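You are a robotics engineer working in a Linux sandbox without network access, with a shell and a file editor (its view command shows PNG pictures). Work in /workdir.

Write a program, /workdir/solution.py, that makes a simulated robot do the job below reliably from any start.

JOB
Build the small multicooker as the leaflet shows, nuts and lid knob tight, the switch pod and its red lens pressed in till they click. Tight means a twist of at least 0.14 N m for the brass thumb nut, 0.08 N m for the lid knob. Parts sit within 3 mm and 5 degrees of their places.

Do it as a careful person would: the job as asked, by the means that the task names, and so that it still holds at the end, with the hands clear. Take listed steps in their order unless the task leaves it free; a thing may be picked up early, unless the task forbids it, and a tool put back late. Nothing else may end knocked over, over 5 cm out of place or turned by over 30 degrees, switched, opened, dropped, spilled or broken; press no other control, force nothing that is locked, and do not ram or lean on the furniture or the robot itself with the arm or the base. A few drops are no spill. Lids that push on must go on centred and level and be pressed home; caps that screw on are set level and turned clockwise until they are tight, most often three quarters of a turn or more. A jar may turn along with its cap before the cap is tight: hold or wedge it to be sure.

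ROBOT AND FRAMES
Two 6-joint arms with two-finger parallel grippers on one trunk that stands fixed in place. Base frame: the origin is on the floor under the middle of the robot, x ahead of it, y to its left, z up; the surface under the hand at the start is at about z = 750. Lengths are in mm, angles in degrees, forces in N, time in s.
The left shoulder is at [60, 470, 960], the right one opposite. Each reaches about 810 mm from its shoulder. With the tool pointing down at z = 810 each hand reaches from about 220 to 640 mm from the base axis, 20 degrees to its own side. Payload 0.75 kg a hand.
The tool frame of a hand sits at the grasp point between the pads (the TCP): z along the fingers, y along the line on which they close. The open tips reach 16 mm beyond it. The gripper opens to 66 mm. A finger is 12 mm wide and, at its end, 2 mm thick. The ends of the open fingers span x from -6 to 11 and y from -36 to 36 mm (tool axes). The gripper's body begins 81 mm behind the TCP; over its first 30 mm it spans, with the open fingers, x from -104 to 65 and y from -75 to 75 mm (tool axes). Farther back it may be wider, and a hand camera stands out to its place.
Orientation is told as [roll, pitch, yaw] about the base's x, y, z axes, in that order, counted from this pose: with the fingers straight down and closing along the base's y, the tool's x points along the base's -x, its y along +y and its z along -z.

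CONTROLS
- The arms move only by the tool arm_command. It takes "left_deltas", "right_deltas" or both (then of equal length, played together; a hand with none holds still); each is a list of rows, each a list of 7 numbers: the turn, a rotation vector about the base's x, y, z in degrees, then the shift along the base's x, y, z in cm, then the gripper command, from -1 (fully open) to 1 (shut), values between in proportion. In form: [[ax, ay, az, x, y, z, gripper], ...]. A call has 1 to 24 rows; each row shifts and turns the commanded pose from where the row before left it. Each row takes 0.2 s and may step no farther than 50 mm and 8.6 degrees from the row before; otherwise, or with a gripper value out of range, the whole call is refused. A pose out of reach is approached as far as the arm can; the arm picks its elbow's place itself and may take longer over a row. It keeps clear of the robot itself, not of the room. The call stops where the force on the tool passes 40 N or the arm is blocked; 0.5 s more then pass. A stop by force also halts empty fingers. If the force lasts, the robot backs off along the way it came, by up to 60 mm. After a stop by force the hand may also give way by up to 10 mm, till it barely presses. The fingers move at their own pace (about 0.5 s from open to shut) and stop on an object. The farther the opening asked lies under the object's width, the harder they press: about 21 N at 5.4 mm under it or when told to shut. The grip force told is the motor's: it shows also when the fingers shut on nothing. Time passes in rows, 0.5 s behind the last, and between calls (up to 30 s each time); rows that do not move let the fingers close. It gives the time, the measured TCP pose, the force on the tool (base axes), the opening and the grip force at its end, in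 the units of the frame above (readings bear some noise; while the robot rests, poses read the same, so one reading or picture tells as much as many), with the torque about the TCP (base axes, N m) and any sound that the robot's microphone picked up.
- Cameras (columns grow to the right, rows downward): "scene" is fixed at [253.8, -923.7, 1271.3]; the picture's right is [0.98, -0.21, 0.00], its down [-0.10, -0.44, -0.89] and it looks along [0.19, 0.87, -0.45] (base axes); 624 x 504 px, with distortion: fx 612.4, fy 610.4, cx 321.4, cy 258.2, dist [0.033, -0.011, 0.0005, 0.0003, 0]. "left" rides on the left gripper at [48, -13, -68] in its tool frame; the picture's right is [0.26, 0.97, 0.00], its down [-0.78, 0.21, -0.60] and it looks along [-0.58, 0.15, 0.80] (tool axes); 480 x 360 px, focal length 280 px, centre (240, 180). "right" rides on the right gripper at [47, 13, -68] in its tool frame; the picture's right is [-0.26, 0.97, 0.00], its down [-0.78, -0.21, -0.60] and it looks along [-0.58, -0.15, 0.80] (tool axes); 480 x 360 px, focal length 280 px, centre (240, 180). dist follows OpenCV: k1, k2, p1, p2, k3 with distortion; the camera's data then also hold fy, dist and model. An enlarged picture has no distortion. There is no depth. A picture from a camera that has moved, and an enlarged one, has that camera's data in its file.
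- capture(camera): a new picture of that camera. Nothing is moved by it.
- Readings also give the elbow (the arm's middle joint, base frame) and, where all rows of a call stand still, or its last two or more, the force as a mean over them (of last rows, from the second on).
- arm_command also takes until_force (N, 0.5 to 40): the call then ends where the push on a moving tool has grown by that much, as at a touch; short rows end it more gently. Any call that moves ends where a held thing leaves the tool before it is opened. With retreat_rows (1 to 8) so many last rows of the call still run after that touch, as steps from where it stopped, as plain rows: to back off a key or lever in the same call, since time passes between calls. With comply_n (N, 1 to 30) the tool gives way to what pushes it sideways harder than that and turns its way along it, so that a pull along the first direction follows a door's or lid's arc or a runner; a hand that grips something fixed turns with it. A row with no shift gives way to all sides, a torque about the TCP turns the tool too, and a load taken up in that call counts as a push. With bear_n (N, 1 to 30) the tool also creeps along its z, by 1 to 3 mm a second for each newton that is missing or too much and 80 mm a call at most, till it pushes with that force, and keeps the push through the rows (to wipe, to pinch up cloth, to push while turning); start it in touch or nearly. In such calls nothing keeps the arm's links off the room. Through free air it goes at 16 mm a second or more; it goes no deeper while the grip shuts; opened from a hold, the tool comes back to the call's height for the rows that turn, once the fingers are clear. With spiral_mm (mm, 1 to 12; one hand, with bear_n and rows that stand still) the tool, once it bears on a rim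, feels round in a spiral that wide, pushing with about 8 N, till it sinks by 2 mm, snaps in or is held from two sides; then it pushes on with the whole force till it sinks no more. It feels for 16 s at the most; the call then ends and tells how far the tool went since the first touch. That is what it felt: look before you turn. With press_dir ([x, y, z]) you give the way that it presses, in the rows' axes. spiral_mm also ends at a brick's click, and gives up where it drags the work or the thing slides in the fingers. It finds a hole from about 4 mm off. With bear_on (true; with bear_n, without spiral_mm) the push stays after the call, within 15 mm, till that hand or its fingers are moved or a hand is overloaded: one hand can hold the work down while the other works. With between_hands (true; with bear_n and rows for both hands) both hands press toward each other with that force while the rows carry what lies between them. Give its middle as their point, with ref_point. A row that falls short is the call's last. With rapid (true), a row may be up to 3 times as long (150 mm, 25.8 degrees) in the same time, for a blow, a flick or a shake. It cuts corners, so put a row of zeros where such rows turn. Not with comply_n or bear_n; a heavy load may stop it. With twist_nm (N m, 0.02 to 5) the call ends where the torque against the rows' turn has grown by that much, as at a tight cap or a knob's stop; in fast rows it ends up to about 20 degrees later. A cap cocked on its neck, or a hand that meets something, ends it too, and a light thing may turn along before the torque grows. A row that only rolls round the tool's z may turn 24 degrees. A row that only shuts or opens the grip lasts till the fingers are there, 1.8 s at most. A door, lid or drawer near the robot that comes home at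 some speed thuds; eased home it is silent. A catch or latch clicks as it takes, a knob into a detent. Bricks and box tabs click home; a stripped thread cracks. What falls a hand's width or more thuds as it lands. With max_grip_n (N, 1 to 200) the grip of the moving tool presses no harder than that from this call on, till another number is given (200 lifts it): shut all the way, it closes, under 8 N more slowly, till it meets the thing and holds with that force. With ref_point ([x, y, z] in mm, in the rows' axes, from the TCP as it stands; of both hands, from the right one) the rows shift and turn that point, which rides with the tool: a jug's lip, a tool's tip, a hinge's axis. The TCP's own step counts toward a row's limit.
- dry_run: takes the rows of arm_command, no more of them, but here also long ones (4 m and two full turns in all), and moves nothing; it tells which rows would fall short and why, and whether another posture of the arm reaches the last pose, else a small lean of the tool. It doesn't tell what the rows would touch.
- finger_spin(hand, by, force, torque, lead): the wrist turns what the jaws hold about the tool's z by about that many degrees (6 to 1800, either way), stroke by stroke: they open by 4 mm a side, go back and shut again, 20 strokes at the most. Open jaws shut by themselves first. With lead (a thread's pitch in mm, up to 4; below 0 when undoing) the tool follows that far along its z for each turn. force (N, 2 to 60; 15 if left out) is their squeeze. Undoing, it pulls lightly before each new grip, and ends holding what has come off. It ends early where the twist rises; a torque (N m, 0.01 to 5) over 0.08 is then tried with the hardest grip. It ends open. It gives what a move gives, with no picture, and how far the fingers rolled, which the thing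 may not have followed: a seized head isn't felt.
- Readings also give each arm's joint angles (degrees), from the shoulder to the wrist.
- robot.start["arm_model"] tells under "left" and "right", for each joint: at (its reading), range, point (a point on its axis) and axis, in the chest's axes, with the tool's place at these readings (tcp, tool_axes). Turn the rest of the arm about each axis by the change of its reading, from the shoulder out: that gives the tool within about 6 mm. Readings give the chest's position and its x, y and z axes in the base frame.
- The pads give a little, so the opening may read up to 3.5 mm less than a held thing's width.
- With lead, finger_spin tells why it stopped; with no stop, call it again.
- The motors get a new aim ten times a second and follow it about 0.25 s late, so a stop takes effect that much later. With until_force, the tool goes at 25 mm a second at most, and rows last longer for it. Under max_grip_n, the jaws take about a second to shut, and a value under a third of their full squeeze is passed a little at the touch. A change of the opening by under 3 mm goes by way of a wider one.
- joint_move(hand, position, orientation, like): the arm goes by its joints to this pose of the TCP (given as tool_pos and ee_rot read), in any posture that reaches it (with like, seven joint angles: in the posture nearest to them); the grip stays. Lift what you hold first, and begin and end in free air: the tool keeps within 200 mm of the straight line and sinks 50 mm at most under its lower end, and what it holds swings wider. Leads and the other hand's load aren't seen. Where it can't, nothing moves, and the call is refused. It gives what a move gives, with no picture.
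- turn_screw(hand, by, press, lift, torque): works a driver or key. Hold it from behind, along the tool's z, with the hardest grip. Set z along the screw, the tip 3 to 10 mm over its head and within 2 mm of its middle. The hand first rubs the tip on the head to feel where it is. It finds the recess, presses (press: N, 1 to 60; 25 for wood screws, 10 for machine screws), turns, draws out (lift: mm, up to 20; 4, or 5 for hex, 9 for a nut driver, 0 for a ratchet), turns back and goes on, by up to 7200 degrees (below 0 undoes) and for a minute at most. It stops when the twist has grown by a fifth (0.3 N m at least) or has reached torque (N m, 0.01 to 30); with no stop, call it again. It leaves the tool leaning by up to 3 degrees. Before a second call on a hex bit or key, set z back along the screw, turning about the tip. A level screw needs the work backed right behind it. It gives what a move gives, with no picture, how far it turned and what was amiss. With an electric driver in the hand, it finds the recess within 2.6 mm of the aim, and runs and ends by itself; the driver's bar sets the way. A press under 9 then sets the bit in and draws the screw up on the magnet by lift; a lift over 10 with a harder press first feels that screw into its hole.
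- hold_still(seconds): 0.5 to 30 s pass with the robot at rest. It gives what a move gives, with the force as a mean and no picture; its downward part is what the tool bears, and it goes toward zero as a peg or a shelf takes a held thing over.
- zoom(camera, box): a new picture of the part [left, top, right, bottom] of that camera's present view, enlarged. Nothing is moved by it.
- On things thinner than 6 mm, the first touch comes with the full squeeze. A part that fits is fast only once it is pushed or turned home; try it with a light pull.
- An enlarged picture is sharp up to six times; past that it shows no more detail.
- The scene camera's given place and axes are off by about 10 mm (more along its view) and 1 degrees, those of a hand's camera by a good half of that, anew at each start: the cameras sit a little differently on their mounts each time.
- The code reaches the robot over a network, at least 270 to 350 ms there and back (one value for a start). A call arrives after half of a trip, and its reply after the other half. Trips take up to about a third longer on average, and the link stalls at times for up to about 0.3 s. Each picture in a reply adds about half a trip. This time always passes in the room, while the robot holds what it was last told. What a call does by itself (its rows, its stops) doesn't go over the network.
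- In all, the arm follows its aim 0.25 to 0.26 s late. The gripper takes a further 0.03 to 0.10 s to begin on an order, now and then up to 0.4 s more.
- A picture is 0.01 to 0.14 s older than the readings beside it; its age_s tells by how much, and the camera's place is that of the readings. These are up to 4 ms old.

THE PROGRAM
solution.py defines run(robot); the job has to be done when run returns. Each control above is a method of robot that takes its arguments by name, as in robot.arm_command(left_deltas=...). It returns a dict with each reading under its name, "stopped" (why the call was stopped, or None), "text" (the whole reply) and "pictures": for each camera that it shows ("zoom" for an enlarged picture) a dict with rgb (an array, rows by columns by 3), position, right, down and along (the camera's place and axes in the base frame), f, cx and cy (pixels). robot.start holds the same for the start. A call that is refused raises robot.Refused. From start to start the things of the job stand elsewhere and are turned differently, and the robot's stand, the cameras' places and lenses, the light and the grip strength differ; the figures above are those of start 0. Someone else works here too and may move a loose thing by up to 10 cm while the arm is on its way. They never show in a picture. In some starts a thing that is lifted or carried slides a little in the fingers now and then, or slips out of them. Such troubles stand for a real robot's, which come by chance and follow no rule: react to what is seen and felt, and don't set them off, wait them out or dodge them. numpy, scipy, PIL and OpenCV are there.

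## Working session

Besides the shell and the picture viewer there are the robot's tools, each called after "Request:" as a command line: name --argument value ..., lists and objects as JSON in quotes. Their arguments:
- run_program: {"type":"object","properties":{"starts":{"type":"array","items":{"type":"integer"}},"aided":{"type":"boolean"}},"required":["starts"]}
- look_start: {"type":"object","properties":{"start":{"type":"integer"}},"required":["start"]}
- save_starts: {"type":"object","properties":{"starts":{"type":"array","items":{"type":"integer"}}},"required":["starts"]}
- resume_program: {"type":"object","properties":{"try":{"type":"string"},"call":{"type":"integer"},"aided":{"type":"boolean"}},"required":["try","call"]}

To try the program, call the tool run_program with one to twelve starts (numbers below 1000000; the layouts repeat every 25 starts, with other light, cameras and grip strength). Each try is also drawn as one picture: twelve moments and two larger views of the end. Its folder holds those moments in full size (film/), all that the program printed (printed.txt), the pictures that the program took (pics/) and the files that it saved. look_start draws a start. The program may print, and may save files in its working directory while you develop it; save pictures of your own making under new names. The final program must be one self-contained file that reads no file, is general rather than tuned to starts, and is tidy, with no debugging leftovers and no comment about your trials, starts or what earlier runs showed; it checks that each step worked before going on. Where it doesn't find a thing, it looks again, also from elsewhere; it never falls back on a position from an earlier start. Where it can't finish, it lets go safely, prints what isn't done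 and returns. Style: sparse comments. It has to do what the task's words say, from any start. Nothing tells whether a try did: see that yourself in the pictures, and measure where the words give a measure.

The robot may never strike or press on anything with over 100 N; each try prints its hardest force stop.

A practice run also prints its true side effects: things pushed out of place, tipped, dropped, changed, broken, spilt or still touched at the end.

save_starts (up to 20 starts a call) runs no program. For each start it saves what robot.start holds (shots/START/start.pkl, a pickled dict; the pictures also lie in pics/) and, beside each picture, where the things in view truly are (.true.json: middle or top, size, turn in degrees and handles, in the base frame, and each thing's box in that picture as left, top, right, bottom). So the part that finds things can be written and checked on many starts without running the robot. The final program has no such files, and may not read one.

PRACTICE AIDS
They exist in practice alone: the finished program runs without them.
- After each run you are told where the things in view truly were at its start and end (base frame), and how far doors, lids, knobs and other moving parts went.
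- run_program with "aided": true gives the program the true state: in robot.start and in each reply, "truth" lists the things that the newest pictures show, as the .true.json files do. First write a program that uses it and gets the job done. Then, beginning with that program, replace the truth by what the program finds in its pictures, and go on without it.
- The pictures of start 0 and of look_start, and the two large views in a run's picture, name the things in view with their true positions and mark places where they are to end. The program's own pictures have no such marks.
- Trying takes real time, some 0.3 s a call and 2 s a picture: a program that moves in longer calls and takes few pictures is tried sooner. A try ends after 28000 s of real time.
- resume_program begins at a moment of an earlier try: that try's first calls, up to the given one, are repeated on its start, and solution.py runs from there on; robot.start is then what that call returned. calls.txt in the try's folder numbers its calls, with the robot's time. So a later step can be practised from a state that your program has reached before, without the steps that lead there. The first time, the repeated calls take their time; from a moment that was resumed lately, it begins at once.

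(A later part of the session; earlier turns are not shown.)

```bash
cd /workdir && sed -n 300,340p src/j_job.py; cat src/f_parts.py
```

```text
            if look and norm(gap(T, over) * [1, 1, 1, 1, 1, 0.5]) < 1.2 + 0.5 * look:
                break
            self.line(hand, over @ inv(hand.hold), 6.0, point=over[:3, 3])
        return seat

    def lower(self, hand, seat, height, step=2.5):
        """Presses the held part toward this height over the seat; returns the height that it gets to."""
        goal = shifted(seat, height * EZ)
        self.line(hand, goal @ inv(hand.hold), step, point=goal[:3, 3], touching=True)
        return (hand.tool @ hand.hold)[2, 3] - seat[2, 3]

    def wiggle(self, hand, seat, level, radius):
        """Circles about the seat with the held part pressed toward this level."""
        sway = 0 if hand.held.kind.round else np.degrees(0.7 * radius / hand.held.shape.radius)
        Ts = [nudged(seat, np.r_[0, 0, sway * np.sin(2.5 * a), radius * np.cos(a), radius * np.sin(a), level])
              for a in np.linspace(0, 2.4 * np.pi, 13)]
        stopped = self.rig.follow({hand: hand.readings_for(np.array(Ts) @ inv(hand.hold))}, rest=0, touching=True)
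        demand(not stopped, stopped)

    def gauge(self, step, hand):
        """Where the held part is seen to be, counted from its seat."""
        thing, T, seat = hand.held, self.base.T, self.seat(step)[:3, 3]
        views = [self.look(hand)]
        views.append(self.look_closely(hand, apply(hand.tool @ hand.hold, thing.kind.middle) - 5 * EZ, thing.shape.radius + 14))
        held = self.size_up(hand, views[1:], self.world.solids([thing])).T
        fit = snap(self.cooker(), views, T, about(spread_of([0.3, 0.3, 0.5], [1, 1, 1.5]), T, seat), [(thing.shape, held)], 2.5)
        return held[:3, 3] - (apply(fit.T @ inv(T), seat) if fit.share > 0.28 else seat)

    def sink(self, step, hand, seat, radius):
        """Lowers the held part to where it is to be let go, circling if it sticks; tells whether it got there."""
        for height in [*np.arange(step.entry - 4.5, step.free - 0.5, -15), step.free - 2]:
            limit = max(height + 3.3, step.entry - 10)
            reached = self.lower(hand, seat, height, 2.5 if height > step.entry - 15 else 5.0)
            if reached > min(limit, height + 8) and not self.rig.snapped:
                self.wiggle(hand, seat, max(height, reached - 3.5), radius)
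                reached = self.lower(hand, seat, height)
            if reached > min(limit, height + 8) and not self.rig.snapped:
                return reached < max(limit, (step.entry + step.free + 1) / 2)
        return True

    def ease_in(self, step, hand, seat):


# ---------------------------------------------------------------- the parts
# Each shape stands on z = 0 as it does in the cooker; the pod's side is toward -x.

POSTS = [rot(2, a)[:2, 0] * 66.0 for a in (0, 120, 240)]


def mirrored(points):
    return [(x, side * y, z) for x, y, z in points for side in (1, -1)]


BASE = Shape(
    Turned(GREEN, [(77.0, 3.9), (86.0, 3.9, 1), (86.0, 19.9, 1), (78.8, 19.9), (78.8, 25.9), (77.0, 25.9)]),
    Turned(STEEL, [(0, 0), (60, 0), (60, 3.9), (77.0, 3.9), (77.0, 20.0), (15.5, 20.0), (15.5, 25.0), (13.6, 25.0), (13.6, 20.0), (0, 20.0)]),
    *[Turned(STEEL, [(0, 20.0), (3, 20.0), (3, 45.8), (1.8, 47.0), (0, 47.0)], at) for at in POSTS],
    *walls(GREEN, (-125.6, -90.4), (-28.6, 28.6), (11.1, 21.1), 1.9),
    box(GREEN, (-128.2, -80), (-31.2, 31.2), (4.7, 11.1)),
    Block(GREEN, mirrored([(x, y, z) for x in (-86.5, -78.9) for y, z in ((14.8, 18.9), (14.8, 22.9), (12.0, 27.0))])))
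SPACER = Shape(Turned(PALE, [(4.6, 0), (7.95, 0), (7.95, 14), (4.6, 14), (3.6, 13), (3.6, 1)]))
SPRING = Shape(Turned(STEEL, [(9.7, 0), (11.9, 0), (11.9, 15.8), (9.7, 15.8)]))
PLATE = Shape(
    Turned(STEEL, [(19.3, 0), (50.0, 0, 2), (50.0, 14.0, 1), (19.3, 14.0, 0.8)]),
    *[Turned(STEEL, [(3.8, 0), (9.2, 0), (9.2, 5.0), (3.8, 5.0)], at) for at in POSTS],
    *[box(STEEL, (46, 61), (-7.7, 7.7), (0, 4.9), turn) for turn in (0, 120, 240)])
NUT = Shape(Turned(BRASS, [(4.3, 0), (9.1, 0), (9.85, 2.5), (9.85, 15.5), (9.1, 18), (4.3, 18), (3.3, 17.4), (3.3, 0.6)]))
THERMOSTAT = Shape(Turned(BRASS, [(0, 12.0), (16.0, 12.0), (16.0, 23.0, 1), (0, 23.0)]),
                   Turned(DARK, [(0, 0), (6.3, 0), (7.8, 1.5), (7.8, 12.0), (0, 12.0)]))
SHELL = Shape(
    Turned(PALE, [(81.4, 0), (85.0, 0), (85.0, 80.0), (81.4, 80.0)]),
    Turned(GREEN, [(74.6, 77.8), (81.5, 77.8), (81.5, 80.0), (85.25, 80.0), (85.25, 88), (74.6, 88)]),
    *walls(GREEN, (-21.8, 21.8), (86.0, 117.6), (30.8, 46.0), 2), box(GREEN, (-21.8, 21.8), (83, 117.9), (28.0, 30.8)),
    *walls(GREEN, (-31.7, 31.7), (-113.6, -90.1), (30.8, 46.0), 2), box(GREEN, (-31.7, 31.7), (-113.9, -83), (28.0, 30.8)))
POD = Shape(box(PALE, (-13.85, 13.85), (-24.9, 24.9), (0, 39.4)),
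            Turned(PALE, [(8.4, 39.4), (10.05, 39.4), (10.05, 45.9), (8.4, 45.9)]),
            box(GREEN, (-20.7, -13.85), (-11.9, 11.9), (17.2, 22.8)))
LENS = Shape(Turned(RED, [(0, 0), (6.95, 0, 0.7), (6.95, 14.0), (6.45, 16.7), (4.95, 18.95), (2.7, 20.45), (0, 21)]))
POT = Shape(Turned(DARK, [(0, 0), (34.0, 0), (43.0, 4), (50.2, 11), (56.8, 23), (64.5, 39), (69.9, 57), (71.4, 76.3), (68.4, 76.3),
                          (66.9, 57), (61.6, 40), (54, 24), (47.6, 13), (41, 6.6), (33, 3), (0, 3)]))
LID = Shape(Turned(STEEL, [(0, 0), (66.9, 0), (66.9, 7.0), (75.1, 7.0), (75.1, 9.0), (45.2, 18.0), (11.0, 21.2),
                           (11.0, 33.1), (3, 33.1), (3, 40), (2, 41), (0, 41)]))
KNOB = Shape(Turned(GREEN, [(3.3, 0), (11.0, 0), (11.0, 13.0), (16.7, 13.0), (16.7, 19.5), (15.05, 25), (0, 25), (0, 10), (3.3, 10)]))
CUP = Shape(*walls(STEEL, (-18, 18), (-12, 12), (2, 36), 2.0), box(STEEL, (-18, 18), (-12, 12), (0, 2)))
HOLDER = Shape(*walls(PINK, (-28, 28), (-8, 8), (2, 46), 2.0), box(PINK, (-28, 28), (-8, 8), (0, 2)))
PADDLE = Shape(*[Block(PALE, mirrored([(s * x, half, z) for s in (1, -1) for x, z in outline]), False) for half, outline in (
    (2.8, [(17, 0), (23.0, 8), (22.85, 46.2), (9.2, 67.9)]), (3.75, [(7.6, 65), (9.85, 126), (9.4, 130), (7.0, 132.9), (3.5, 134.4)]))])

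# The mat and what is fixed on it, about the place where the base is laid out.
MAT_LOW, MAT_HIGH = np.array([-175.5, -441.0]), np.array([183.5, 441.0])
MAT = Shape(box(BLUE, *zip(MAT_LOW, MAT_HIGH), (-12, 0)))
STAND = np.array([149.0, 0, 0])
FIXTURES = Shape(
    Turned(WOOD, [(10.0, 0), (15.0, 0), (15.0, 14.0), (10.0, 14.0)], (-73.0, 172.0)),
    *[Turned(WOOD, [(0, 0), (2.5, 0), (2.5, 12.0), (0, 12.0)], (-135.0, y)) for y in (142.0, 190.0, 238.0)],
    *walls(WOOD, (141.0, 159.0), (-28.0, 28.0), (0, 25.0), 4.0))


# ---------------------------------------------------------------- the hand, in the tool's frame

TIP = np.array([2.7, 0, 16.0])
BLADE = np.array([(-2.3, 0, 16), (7.7, 0, 16), (-2.3, 1.5, 16), (7.7, 1.5, 16), (17.2, 22, -30), (-18, 22, -30),
                  (22.3, 6.7, -55), (-26.5, 6.7, -55), (22.3, 27, -55), (-26.5, 27, -55)])
KNUCKLE = np.array([(x, y, z) for x, z in ((16, -33), (30, -42), (33, -58), (0, -58)) for y in (5, 28)], float)


def finger_corners(opening, grown=0.0, pieces=(BLADE, KNUCKLE)):
    return [(p + grown * np.sign(p - p[:4].mean(0) + EZ) + EY * opening / 2) * [1, side, 1]
            for p in pieces for side in (1, -1)]


OPEN_FINGERS = Shape(*[Block(DARK, corners, False) for corners in finger_corners(FULL_OPEN, pieces=[BLADE])])


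@functools.lru_cache(8)
def finger(limit):
    """The shape of one finger, as far as it lies under the limits of x, y and z."""
    return Shape(*[Block(DARK, np.minimum(corners, limit)) for corners in finger_corners(0, 1.2)[::2]])


def finger_balls():
    balls = []
    for z in (15, 12, 8, 3, -4, -13, -25, -38, -52, -66):
        back = 16 - z
        radius = min(0.8 + 0.17 * back, 11)
        low, high = -2.3 - 0.34 * min(back, 70) + radius, 7.7 + 0.21 * back + 8 * (z < -30) - radius
        balls += [(x, s * (0.095 * back + radius), z, radius + 0.06 * back) for x in np.linspace(low, high, 3) for s in (1, -1)]
    return np.array(balls)


FINGER_BALLS = finger_balls()
BODY_BALLS = np.array(
    [(-2, y, -88, 30) for y in range(-56, 57, 28)] + [(51, y, -79, 19) for y in (-13, 13)]
    + [(30, 0, -88, 24), (-5, 0, -120, 40), (-3, 0, -160, 38), (0, 0, -200, 40)]
    + [(x, y, z, 22) for x, z in ((-98, -111), (-77, -121), (-52, -124)) for y in (-11, 11)], float)


def hand_balls(opening):
    """Balls (x, y, z, radius) that cover the hand with some room to spare."""
    return np.r_[FINGER_BALLS + np.sign(FINGER_BALLS) * [0, opening / 2, 0, 0], BODY_BALLS]


# ---------------------------------------------------------------- how parts rest and are held

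SPARE = 9.0


class Grip:
    """The tool's pose in a part's frame, the width between the fingers there and what speaks against it."""

    def __init__(self, T, width, cost=0.0):
        self.T, self.width, self.cost = T, width, cost
        self.opening = min(width + SPARE, FULL_OPEN)


LEANS = np.r_[np.arange(-90, 90.1, 7.5), 41, 49, 56]
ALL_ROUND = np.arange(-180, 180, 7.5)


def pinches(point, width, yaws=(0,), leans=LEANS, beyond=3.0, cost=0.0, frame=np.eye(3)):
    """Grips whose finger tips reach `beyond` the point."""
    return [Grip(pose(point - R @ (TIP - beyond * EZ), R), width, cost)
            for yaw in yaws for lean in leans for R in [frame @ tool_axes(yaw, lean)]]


def rim_pinches(radius, z, width, beyond, slope=0.0, around=360):
    """Grips across a rim, their tips sloping inward by `slope`."""
    return [grip for a in range(0, around, 15) for grip in pinches(
        rot(2, a) @ [radius, 0, z], width, (90, 270), np.arange(-45, 61, 7.5), beyond, frame=rot(2, a) @ rot(1, slope))]


def wall_pinches(*dimensions, **options):
    """Grips on a thin wall, which sways in leaning fingers."""
    grips = rim_pinches(*dimensions, **options)
    for grip in grips:
        grip.cost = abs(np.degrees(np.arcsin(grip.T[2, 0])) / 7.5) ** 2.6
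    return grips


def sighted(grips, marks, nearest):
    """The grips, at a cost for those with none of the marks under the hand's camera."""
    for grip in grips:
        grip.cost += 5 * (not any(nearest < x < 60 and abs(y) < 50 for x, y, _ in apply(inv(grip.T), np.array(marks))))
    return grips


def screw_pinch(z, width):
    """The upright grip that has the part on the wrist's axis and the finger tips at this height."""
    return [Grip(pose([0, 0, z + TIP[2]], tool_axes(0)), width)]


def top_pinches(height, width):
    """Leaning grips that take the part with the lower edge of the pads, and so reach over what stands before it."""
    return pinches(EZ * (height + 1.5), width, leans=LEANS[np.abs(np.abs(LEANS) - 45) < 16], beyond=9.5, cost=3.0)


def from_both_ends(grips, height):
    """The grips, and those that take the part from below in the same way."""
    return grips + [Grip(pose(EZ * height, rot(0, 180)) @ grip.T, grip.width, grip.cost + 0.5) for grip in grips]


def end_pinches(height):
    return pinches(EZ * height / 2, height, leans=(0,), cost=2.0, frame=rot(0, 90))


class Kind:
    """A sort of part: its shape, the ways in which it can rest, be held and be pressed home.

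    In the poses `alike` it serves the same, in those of `looks` it looks the same: a nut takes its thread one way up only.
    It may stand awry by `sway` degrees, and be let go `drop` mm over the table.
    """

    def __init__(self, name, shape, turns, grips, rests=(), reversible=False, presses=()):
        self.name, self.shape, self.turns, self.reversible, self.presses = name, shape, turns, reversible, list(presses)
        self.round, self.middle = turns == 24, EZ * shape.centre
        self.over = pose(2 * self.middle, rot(0, 180))
        spins = pose((0, 0, 0), rot(2, np.arange(turns) * 360 / turns))
        self.looks = np.r_[spins, spins @ self.over] if reversible or name == "nut" else spins
        self.alike = self.looks if reversible else spins
        self.rests = [np.eye(3)] + list(rests)
        self.sway, self.drop = (1.5, 5.0) if name == "paddle" else (0.4, 0.0)
        self.candidates = grips
        self.hull = shape.points[ConvexHull(shape.points).vertices]
        points = shape.points[::len(shape.points) // 200 + 1]
        self.balls = np.c_[points, np.full(len(points), np.clip(shape.radius / 15, 1, 6))]

    def grips(self):
        """Those grips which the open hand can take without touching the part."""
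        def free(grip):
            balls = np.vstack([hand_balls(grip.opening) - [0, 0, back, 0] for back in (0, 10, 25)])
            return np.all(self.shape.distance(apply(grip.T, balls[:, :3]), 45) > balls[:, 3])
        return [grip for grip in self.candidates if free(grip)]

    def matched(self, T, like):
        """Of the poses that look the same as T, the one turned most like `like`."""
        Ts = T @ self.looks
        T = Ts[np.einsum("nij,ij->n", Ts[:, :3, :3], like[:3, :3]).argmax()]
        M = T[:3, :3].T @ like[:3, :3]
        return T @ pose(R=rot(2, self.round * np.degrees(np.arctan2(M[1, 0] - M[0, 1], M[0, 0] + M[1, 1]))))

    def headings(self, rest, step):
        """The turns about the vertical that make it look different when it rests in this way."""
        if abs(rest[2, 2]) > 0.99:
            return np.zeros(1) if self.round else np.arange(0, 360 / self.turns, step)
        return np.arange(0, 180 if self.reversible else 360, step)


LYING, ON_EDGE, UPENDED = rot(0, 90), rot(1, 90), rot(0, 180)
KINDS = {kind.name: kind for kind in (
    Kind("base", BASE, 1, pinches([-108, 0, 15.6], 57.2, (0, 180), np.arange(-30, 46, 7.5), 1.5)),
    Kind("shell", SHELL, 1, sighted(wall_pinches(79.9, 82, 10.6, 14, -1.5), mirrored([(0, 102, 46)]), -16)),
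    Kind("pot", POT, 24, wall_pinches(69.0, 70, 3.0, 4.5, 8.5, 15), [UPENDED]),
    Kind("lid", LID, 24, pinches([0, 0, 26.5], 22) + pinches([0, 0, 28.0], 22, cost=1)),
    Kind("plate", PLATE, 3, sighted(rim_pinches(34.6, 9, 30.7, 3.5, around=120), [(*post, 5) for post in POSTS], 16)),
    Kind("paddle", PADDLE, 2, [grip for z, high in ((84, 0), (101, 1), (119, 2.5)) for yaws, width, skew in (
        ((0,), 8, 0), ((90,), 18, 1.5), ((79, 101), 19, 3), ((68, 112), 20, 6), ((58, 122), 20, 10))
        for grip in pinches([0, 0, z], width, yaws, beyond=6, cost=high + skew)]
        + [grip for z, high in ((84, 4), (105, 6), (119, 7)) for yaws, skew in (((90,), 0), ((79, 101), 3), ((68, 112), 6))
           for grip in pinches([0, 0, z], 18, yaws, beyond=skew / 3 - 0.8, cost=high + skew)], [LYING]),
    Kind("holder", HOLDER, 2, from_both_ends(pinches([0, 0, 38.0], 16, beyond=4) + pinches([0, 0, 36.0], 56, (90,), beyond=4)
                                             + pinches([0, 0, 25.0], 56, (90,), cost=1), 46), [LYING, ON_EDGE, UPENDED]),
    Kind("pod", POD, 1, from_both_ends(pinches([0, 0, 30.0], 50, (0, 180), beyond=5) + pinches([0, 0, 34.0], 28, (90, 270), beyond=5, cost=0.5), 40)
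         + pinches([0, 0, 34.0], 33, (70, 110, 250, 290), cost=8) + pinches([0, 0, 34.0], 55, (-18, 18, 162, 198), cost=8),
         [ON_EDGE.T, LYING, LYING.T, ON_EDGE], presses=pinches([0, 0, 39.4], 32 - SPARE, (0, 180), LEANS[8:17], 0)),
    Kind("cup", CUP, 2, from_both_ends(pinches([0, 0, 28.0], 24, beyond=4) + pinches([0, 0, 28.0], 36, (90,), beyond=4)
                                       + pinches([0, 0, 20.0], 24, cost=1) + pinches([0, 0, 20.0], 36, (90,), cost=1), 36),
         [LYING, ON_EDGE, UPENDED]),
    Kind("knob", KNOB, 24, screw_pinch(13.5, 33.6) + pinches([0, 0, 18.0], 33.6, leans=ALL_ROUND), [UPENDED, LYING, rot(0, 66)]),
    Kind("thermostat", THERMOSTAT, 24, pinches([0, 0, 19.0], 32, beyond=2.5)
         + pinches([0, 0, 17.5], 32, leans=ALL_ROUND, cost=1) + top_pinches(22, 32), [UPENDED, rot(0, 53), LYING]),
    Kind("nut", NUT, 24, screw_pinch(10.5, 19.6) + pinches([0, 0, 13.0], 19.6) + pinches([0, 0, 9.0], 19.6, leans=ALL_ROUND, cost=1)
         + top_pinches(16, 19.6) + end_pinches(18), [LYING, UPENDED]),
    Kind("lens", LENS, 24, pinches([0, 0, 13.0], 14, beyond=2.5) + pinches([0, 0, 10.0], 14, leans=ALL_ROUND, cost=1)
         + top_pinches(15, 14), [LYING], presses=pinches([0, 0, 14.0], 1 - SPARE, leans=LEANS[8:17], beyond=-7)),
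    Kind("spring", SPRING, 24, pinches([0, 0, 11.0], 23.6) + pinches([0, 0, 12.5], 23.6, beyond=2, cost=0.5)
         + top_pinches(15.8, 23.6) + end_pinches(16), [LYING], True),
    Kind("spacer", SPACER, 24, pinches([0, 0, 8.0], 16, beyond=2.5) + top_pinches(13, 16) + end_pinches(14), [LYING], True))}
COUNTS = {name: 3 if name in ("nut", "spacer") else 1 for name in KINDS}
```

```bash
cd /workdir && cat src/h_plan.py
```

```text
# ---------------------------------------------------------------- planning

# The tool's heights over the mat as it turns a nut and the knob.
NUT_TURNING, KNOB_TURNING = 66.0, 180.0


class Setback(Exception):
    """Something did not work out, and may be tried again."""
    weight = 1


class Impasse(Setback):
    """There is no way to do something as things stand."""


class Missing(Setback):
    """A whole search has been in vain."""
    weight = 4


def hover(T, share=1.0):
    """Where the tool waits before it goes to the pose T."""
    return shifted(T, share * (15 * EZ - 45 * T[..., :3, 2]))


def arm_balls(hand, T, balls):
    """The balls that ride on the tool at the poses T, and those of the forearm."""
    elbow, wrist = (p[..., None, :] for p in hand.chain.links(hand.readings_for(T))[3:5])
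    forearm = wrist + np.linspace(0.15, 1, 6)[:, None] * (elbow - wrist)
    centres = np.concatenate([apply(T, balls[..., :3]), forearm], -2)
    radii = np.concatenate([balls[..., 3:], np.full(balls.shape[:-2] + (6, 1), 38.0)], -2)
    return np.concatenate([centres, np.broadcast_to(radii, centres.shape[:-1] + (1,))], -1)


def carried_balls(hand):
    balls = hand_balls(hand.opening if hand.held else hand.width)
    if hand.held is None:
        return balls
    load = hand.held.kind.balls
    return np.r_[balls, np.c_[apply(hand.hold, load[:, :3]), load[:, 3]]]


def strain(hand, T):
    """How awkward the tool poses T are for the arm: infinite where it cannot take them."""
    q = hand.readings_for(T)
    beyond = np.maximum(np.maximum([-120, -80, 50, 0, 30, -90] - q, q - [120, 58, 150, 0, 110, 90]), 0)
    cost = np.sum((beyond / [30, 6, 16, 60, 12, 35]) ** 2, -1) + (np.maximum(39 - q[..., 2], 0) / 4) ** 2
    return np.where(hand.allows(q, T), cost, np.inf)


def blindness(hand, points):
    """What it costs that these points in the tool's frame lie beyond the picture's top, or on the side that the camera sees badly."""
    _, down, ahead = apply(inv(MOUNTS[hand.name]), points).T
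    return (np.maximum(-down / ahead - 0.43, 0) / 0.14) ** 2 + 2 * (points[:, 1] * hand.chain.side > 50)


def misgivings(world, hand, T):
    """What it costs that the tool poses T are like those with which the hand has failed."""
    cost = 0.0
    for failed in (U for h, U in world.shunned if h is hand):
        apart, turned = norm(T[..., :3, 3] - failed[:3, 3]), 3 - np.einsum("...ij,ij", T[..., :3, :3], failed[:3, :3])
        cost += 4 * np.exp(-(apart / 25) ** 2 - turned / 0.06) + 1.5 * np.exp(-(apart / 60) ** 2)
    return cost


def climb(hand, T, height):
    """Two poses over T: straight up while the elbow stays bent, then at the height and drawn in as far as need be."""
    rise, inward = max(height - T[2, 3], 0), unit((hand.chain.shoulder - T[:3, 3]) * [1, 1, 0])
    bent = np.clip(hand.readings_for(T)[2] - 12, 18, 30)
    ups = shifted(T, np.linspace(rise, 0, 30)[:, None] * EZ)
    ins = shifted(ups[0], np.arange(0, 300, 5.0)[:, None] * inward)
    return [Ts[np.argmax(hand.readings_for(Ts)[:, 2] > bent)] for Ts in (ups, ins)]


def route(world, hand, goal, step):
    """Joint readings that lead up, across and down to the goal, no higher than need be."""
    balls = carried_balls(hand)

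    def through(q, poses, pace, straight):
        way = [q]
        for k, T in enumerate(poses):
            if norm(gap(hand.tool_at(way[-1]), T)) > 2 or k == len(poses) - 1:
                leg = np.clip(hand.track(T, way[-1], pace, straight or k != len(poses) // 2), JOINT_LOW, JOINT_HIGH)
                way += [*leg, leg[-1]]
        return np.array(way)

    best = -np.inf, None
    for height in np.arange(min(hand.tool[2, 3], goal[2, 3]), 1150, 20.0):
        poses = climb(hand, hand.tool, height) + climb(hand, goal, height)[::-1]
        top, bent = hand.track(poses[0], straight=True)[-1], min(26, hand.readings_for(np.array(poses))[:, 2].min() - 1.5)
        for straight in (True, False)[hand.held is None:]:
            way = through(top, poses[1:], 15.0, straight)
            if np.abs(np.diff(way, axis=0)).max() < 20 and way[:, 2].min() > bent and hand.clears_stand(way).all():
                least = world.room(arm_balls(hand, hand.tool_at(way), balls), [hand.held], 15.0).min()
                best = max(best, (least, poses, straight), key=lambda found: found[0])
        if best[0] > 12:
            break
    if best[0] < min(2, world.room(arm_balls(hand, goal, balls), [hand.held]).min().clip(-2) - 0.5):
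        raise Setback("there is no free way for the %s arm" % hand.name)
    way = through(hand.q, best[1], step, best[2])
    return np.r_[way[1:], hand.track(goal, way[-1], min(step, 30.0), True)]


def vantage(world, hands, point, distance, avoid=()):
    """The hand and the tool pose for a look at the point, along another line than those in `avoid`."""
    R = tool_axes(np.arange(0, 360, 20.0)[:, None], np.arange(-36, 37, 9.0)).reshape(-1, 3, 3)
    options = []
    for hand, far in itertools.product(hands, (1, 1.25, 1.6)):
        mount = hand.rig.cal.mount(hand.name)
        sight = R @ mount[:3, :3] @ unit(np.array([0, -0.15, 1]))
        T = pose(point - far * distance * sight - R @ mount[:3, 3], R)
        cost = strain(hand, T) + misgivings(world, hand, T) + ((np.degrees(np.arccos(-sight[:, 2])) - 18) / 14) ** 2 + 8 * (far - 1)
        cost += norm(hand.readings_for(T) - hand.q) / 150 + sum(4 * np.exp((sight @ line - 1) * 12) for line in avoid)
        options += [(cost[k], hand, T[k], sight[k]) for k in np.nonzero(cost < np.inf)[0]]
    for _, hand, T, sight in sorted(options, key=lambda o: o[0]):
        if world.room(arm_balls(hand, T, np.r_[hand_balls(FULL_OPEN), FINGER_BALLS]), within=25.0).min() > 20:
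            return hand, T, sight
    raise Setback("a place cannot be looked at")


class Move:
    """One way to carry a part: the hand, its grip (a pose in the part's frame) and the pose that the part gets."""

    def __init__(self, hand, grip, goal, final):
        self.hand, self.grip, self.goal, self.final = hand, grip, goal, final


def lies_under(thing, points, margin):
    """Whether the thing is in the way of what has these points, as that comes down from above."""
    own, sides = apply(thing.T, thing.shape.points), ConvexHull(points[:, :2]).equations
    return np.any((own[:, 2] > points[:, 2].min() - 1) & ((own[:, :2] @ sides[:, :2].T + sides[:, 2]).max(1) < margin))


class Planner:
    """Finds how to get a part to a pose, setting it down on the way where the grip or the hand has to change.

    Other loose parts, unless they count as `fixed`, may be set aside first at a price.
    """
    DETOUR = 6.0

    def __init__(self, world, hands, thing, kept, fixed, grips=None):
        self.world, self.hands, self.thing, self.kind, self.kept = world, hands, thing, thing.kind, kept
        self.holder = next((hand for hand in hands if hand.held is thing), None)
        self.grips = (grips or thing.kind.grips) + ([Grip(inv(self.holder.hold), self.holder.grip.width)] if self.holder else [])
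        self.poses = np.array([grip.T for grip in self.grips])
        self.balls = np.array([hand_balls(grip.opening) for grip in self.grips])
        self.movable = [t for t in world.things if t.T is not None and t is not thing
                        and not (self.holder or t.built or t in fixed or t.kind.name == "base")]
        self.prices = np.array([np.inf] + [8 + t.shape.radius / 4 + 10 * (t.kind.name == "paddle") for t in self.movable])

    def crowding(self, hand, T, balls):
        """What it costs that the fixed things, and each movable one, are near as the hand goes to the poses T."""
        found = np.zeros((len(T), len(self.prices)))
        found[:, 0] = strain(hand, hover(T)) / 5
        for poses in (T, hover(T, 0.25), hover(T, 0.6), hover(T), shifted(T, 25 * EZ)):
            for live in np.array_split(np.nonzero(found[:, 0] < np.inf)[0], len(T) // 200 + 1):
                if len(live):
                    arm = arm_balls(hand, poses[live], balls[live])
                    room = np.array([self.world.room(arm, self.movable + [self.thing], 4.5)]
                                    + [room_from(t.shape, t.T, arm, 4.5) for t in self.movable])
                    bare = room + np.minimum(arm[..., 3] / 4, 5)
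                    cost = np.where(bare > -1, ((4.5 - room) / 2) ** 2 + 50 * (bare < 1), np.inf)
                    found[live] = np.maximum(found[live], cost.max(2).T)
        return found

    def options(self, T, shifts=np.zeros((1, 3)), checked=True, lift=0.0, push=None, drop=0.0):
        """For the part at T moved by each shift: the cost of each hand and grip, and the look-alike turn to go with it.

        With `lift`, the part has to be fitted there from that far above; with `push`, the fingers are to close that way.
        """
        tools = shifted(T, drop * EZ) @ self.kind.alike[:, None] @ self.poses
        lowest = (np.einsum("sgk,gnk->sgn", tools[..., 2, :3], self.balls[..., :3]) - self.balls[..., 3]).min(2) + tools[..., 2, 3]
        ground = TABLE_Z if checked else apply(T, self.kind.hull)[:, 2].min()
        turn, index = np.nonzero((lowest > ground + 0.7) & (tools[..., 2, 2] < 0.05) & (np.abs(tools[..., 2, 1]) < 0.55))
        tools = tools[turn, index]
        own = np.array([grip.cost for grip in self.grips])[index] + ((180 - tilt_of(tools)) / (15 if lift else 28)) ** 2 + 25 * tools[:, 2, 1] ** 2
        if push is not None:
            own += 100 * (1 - np.abs(tools[:, :3, 1] @ push)) + 4 * ((tools[:, :3, 3] - T[:3, 3]) @ push > 30)
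        cost = np.full((len(shifts), len(self.hands), len(self.kind.alike), len(self.grips)), np.inf, np.float32)
        for h, hand in enumerate(self.hands if len(tools) else ()):
            poses = shifted(tools, shifts[:, None])
            found = own + strain(hand, poses) + misgivings(self.world, hand, poses)
            if lift:
                found += 2 * strain(hand, shifted(tools, lift * EZ)) + blindness(hand, inv(self.poses)[index, :3, 3])
            elif checked:
                found += strain(hand, shifted(tools, (32 if self.kind.name == "paddle" else 15) * EZ)) / 2
            live = np.nonzero(found[0] < np.inf)[0]
            if checked and len(live):
                found[0, live] += np.minimum(self.crowding(hand, tools[live], self.balls[index[live]]), self.prices).sum(1)
            cost[:, h, turn, index] = found
        return cost.min(2), cost.argmin(2)

    def first(self):
        """The options for taking the part from where it is."""
        if self.holder is None:
            return [a[0] for a in self.options(self.thing.T)]
        cost = np.full((len(self.hands), len(self.grips)), np.inf)
        cost[self.hands.index(self.holder), -1] = 0
        return cost, np.zeros(cost.shape, int)

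    def cheapest(self, cost, turn):
        """The hand and the grip of the cheapest of these options."""
        if cost.min() == np.inf:
            raise Impasse("no hand can get at the %s" % self.kind.name)
        h, g = np.unravel_index(cost.argmin(), cost.shape)
        return self.hands[h], Grip(self.kind.alike[turn[h, g]] @ self.poses[g], self.grips[g].width)

    def blockers(self, move):
        """The things that have to be set aside for the move, and the outlines of the room that it needs."""
        tools, balls = np.array([self.thing.T, move.goal]) @ move.grip.T, hand_balls(move.grip.opening)
        near = (self.crowding(move.hand, tools, np.array([balls] * 2)) > self.prices)[:, 1:].any(0)
        part = apply(move.goal, self.kind.hull)
        outlines = [np.vstack([centres + (balls[:, 3:] + 5) * out for out in ring_points(1, 0, 8)]) for centres in apply(tools, balls[:, :3])]
        return [t for t, blocks in zip(self.movable, near) if blocks or lies_under(t, part, 5)], outlines + [part]

    def stopovers(self, T, shifts=np.zeros((1, 3)), checked=True):
        """The options for setting the part down at T moved by each shift, and the costs of taking it up again."""
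        down, turn = self.options(T, shifts, checked, drop=self.kind.drop)
        return down, turn, self.options(T, shifts, checked)[0] if self.kind.drop else down

    def stages(self, rests):
        """Free places on the table: the part's poses there, their costs, and the options at each.

        The shell may stand round the mat's low fixtures.
        """
        world, kind, found, hollow = self.world, self.kind, [], self.kind.name == "shell"
        smaller = [t for t in self.movable if t.shape.radius < 45 < kind.shape.radius]
        larger = [t for t in self.movable if hollow and t.kind.name != "paddle"]
        spaces = [world.open_space(world.solids([self.thing] + gone)[1:], self.kept) for gone in ([], smaller, smaller + larger)]
        off_fixtures = world.open_space(world.solids()[:1])
        spots = world.spots(10.0).reshape(-1, 3)
        reach = np.sort([norm((spots - hand.chain.shoulder)[:, :2]) for hand in self.hands], 0)
        spots, farther = spots[reach[0] < 680], reach[-1, reach[0] < 680]
        square = (spots[:, :2] // 60) @ [1, 100]
        for rest, yaw in ((rest, yaw) for rest in rests for yaw in kind.headings(rest, 30)):
            T = shifted(world.laid(kind, rot(2, yaw) @ rest, world.origin), -world.origin)
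            outline = apply(T, kind.hull) * [1, 1, 0]
            outline = outline[cv2.convexHull(np.float32(outline[:, :2]), returnPoints=False)[:, 0]]
            outline = np.vstack([outline[::len(outline) // 24 + 1] * k for k in np.linspace(0, 1, int(kind.shape.radius / 18) + 2)])
            foot = ring_points(83, 0, 90) if hollow else outline
            free = np.minimum([space(spots[:, None] + outline).min(1) for space in spaces], off_fixtures(spots[:, None] + foot).min(1))
            level = np.where(world.inset(spots) > 0, world.inset(spots[:, None] + (0.5 if hollow else 0.8) * foot).min(1),
                             -world.inset(spots[:, None] + foot).max(1)) > 8
            price = (np.maximum(45 - free[0], 0) / 20) ** 2 + 20 * np.sum(free < 12, 0) + 0.5 * (spots[:, 2] < MAT_Z)
            price[~level | (free[2] < 12)] = np.inf
            order = np.argsort(price + hollow * np.clip(farther, 620, 800) / 10)[:np.sum(price < np.inf)]
            chosen = order[np.unique(square[order], return_index=True)[1]]
            if len(chosen):
                options = self.stopovers(shifted(T, spots[chosen[0]]), spots[chosen] - spots[chosen[0]], False)
                found += zip(shifted(T, spots[chosen]), price[chosen], *options)
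        return found

    def plan(self, goal, lift, screwed=False, aside=False):
        """The first move toward the goal; with `aside`, one that ends on the table."""
        last, last_turn = (a[0] for a in self.options(goal, checked=not aside, lift=lift))
        if screwed:
            last[:, 1:] = np.inf
            elbows = np.array([hand.readings_for(goal @ self.poses[0])[2] for hand in self.hands])
            last[:, 0] += (np.maximum(62 - elbows, 0) / 6) ** 2
        first, first_turn = self.first

        def move(h, g, T, turn, final):
            before = self.kind.alike[first_turn[h, g]]
            grip = Grip(before @ self.poses[g], self.grips[g].width)
            return Move(self.hands[h], grip, T @ self.kind.alike[turn[h, g]] @ inv(before), final)

        direct = first + last + (np.inf if aside else 0)
        least, best = direct.min(), move(*np.unravel_index(direct.argmin(), direct.shape), goal, last_turn, True)
        bound = self.DETOUR + first.min() + last.min() + 2
        standing = [] if self.kind.name == "paddle" else self.kind.rests[:1]
        lying, upended = ([R for R in self.kind.rests if abs(R[2, 2] - z) < 0.1] for z in (0, -1))
        stages = []
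        for rests, limit in ((standing, bound), (lying, bound + 20), (upended, 1e6)):
            if least > limit and rests:
                stages += self.stages(rests)
                found = self.detour(stages, first, last, least)
                if found:
                    least, best = found[0], move(*found[1:], False)
        if least == np.inf:
            raise Impasse("no hand can take the %s to its place" % self.kind.name)
        return best

    def detour(self, stages, first, last, limit):
        """The cheapest way over the stages, if under the limit: its cost, then hand, grip, pose and turns of its first move."""
        if not stages:
            return None
        poses, price, down, turn, up = (np.array(column) for column in zip(*stages))
        checked = np.zeros(len(poses), bool)
        for _ in range(120):
            ahead, chain = last, []
            for _ in range(3):
                onward = (up + ahead).reshape(len(up), -1)
                landing = down + (onward.min(1) + price + self.DETOUR)[:, None, None]
                chain.append((landing.argmin(0), landing.min(0) < last, onward.argmin(1)))
                ahead = np.minimum(last, landing.min(0))
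            total = first + landing.min(0)
            if not total.min() < limit:
                return None
            h, g = held = np.unravel_index(total.argmin(), total.shape)
            used = []
            for stage, staged, onward in chain[::-1]:
                if used and not staged[held]:
                    break
                used.append(stage[held])
                held = np.unravel_index(onward[used[-1]], total.shape)
            if checked[used].all():
                return total.min(), h, g, shifted(poses[used[0]], self.kind.drop * EZ), turn[used[0]]
            for k in set(used) - set(np.nonzero(checked)[0]):
                down[k], turn[k], up[k] = (a[0] for a in self.stopovers(poses[k]))
                checked[k] = True
                price += ~checked * np.maximum(1 - norm(poses[:, :3, 3] - poses[k, :3, 3]) / 150, 0)
        return None


def swept_gap(points, start, sites):
    """How far each point stays from the base as it slides from the pose `start` to each of the sites."""
    gaps = []
    for centre, radius in (([0, 0, 0], 87), ([-108, 0, 0], 38)):
        a, run = apply(start, centre)[:2], (apply(sites, [centre])[:, :, :2] - apply(start, centre)[:2])
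        share = np.clip(np.sum((points[:, :2] - a) * run, -1) / (np.sum(run * run, -1) + 1e-9), 0, 1)
        gaps.append(norm(points[:, :2] - a - share[..., None] * run) - radius)
    return np.minimum(*gaps)


def in_the_way(thing, start, sites):
    """For each site, whether the thing would hinder the base on its way there."""
    points = apply(thing.T, thing.kind.hull[::len(thing.kind.hull) // 40 + 1])
    return (norm(sites[:, :3, 3] - start[:3, 3]) > 5) & (swept_gap(points, start, sites).min(1) < 8)


def bend_at(hands, sites, points):
    """How far the better arm's elbow stays bent with the tool upright at these points of the base."""
    tools = pose(apply(sites, np.array(points)), tool_axes(0))
    return np.max([hand.readings_for(tools)[..., 2].min(-1) for hand in hands], 0)


def choose_site(world, hands, fixed):
    """A pose for the base in which one arm reaches the posts and the lid's knob with its tool upright."""
    start = world.all("base")[0].T
    steps = np.array(list(itertools.product(range(-90, 61, 10), range(-345, 346, 15), range(-24, 25, 12))), float)
    sites = pose(start[:3, 3] + steps * [1, 1, 0], rot(2, steps[:, 2]) @ start[:3, :3])
    bend = bend_at(hands, sites, [(*post, NUT_TURNING) for post in POSTS] + [(0, 0, KNOB_TURNING)])
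    cost = np.where(bend > 34, (np.maximum(60 - bend, 0) / 9) ** 2, np.inf)
    cost += norm(steps[:, :2]) / 100 + (steps[:, 2] / 24) ** 2 + 2 * steps.any(1)
    cost[(world.inset(sites[:, :3, 3]) < 95) | (world.inset(apply(sites, [(-108, 0, 0)])[:, 0]) < 5)] = np.inf
    sites, cost = sites[cost < np.inf], cost[cost < np.inf]
    fixtures = FIXTURES.points[::20] + world.origin
    cost[swept_gap(fixtures, start, sites).min(1) < 8] += 100
    for thing in world.things:
        name, apart = thing.kind.name, norm((sites[:, :3, 3] - thing.middle)[:, :2])
        if name == "paddle":
            cost += (np.maximum(200 - apart, 0) / 25) ** 2
        elif name != "base":
            shut_in = (apart < 100 + 0.8 * thing.shape.radius) & (name not in ("spring", "spacer", "plate", "nut", "thermostat"))
            blocks = in_the_way(thing, start, sites)
            cost += (blocks | shut_in) * (1.5 + (thing.shape.radius / 35) ** 2 + 10 * (name == "shell")) + 100 * blocks * (thing in fixed)
    return sites[cost.argmin()]
```

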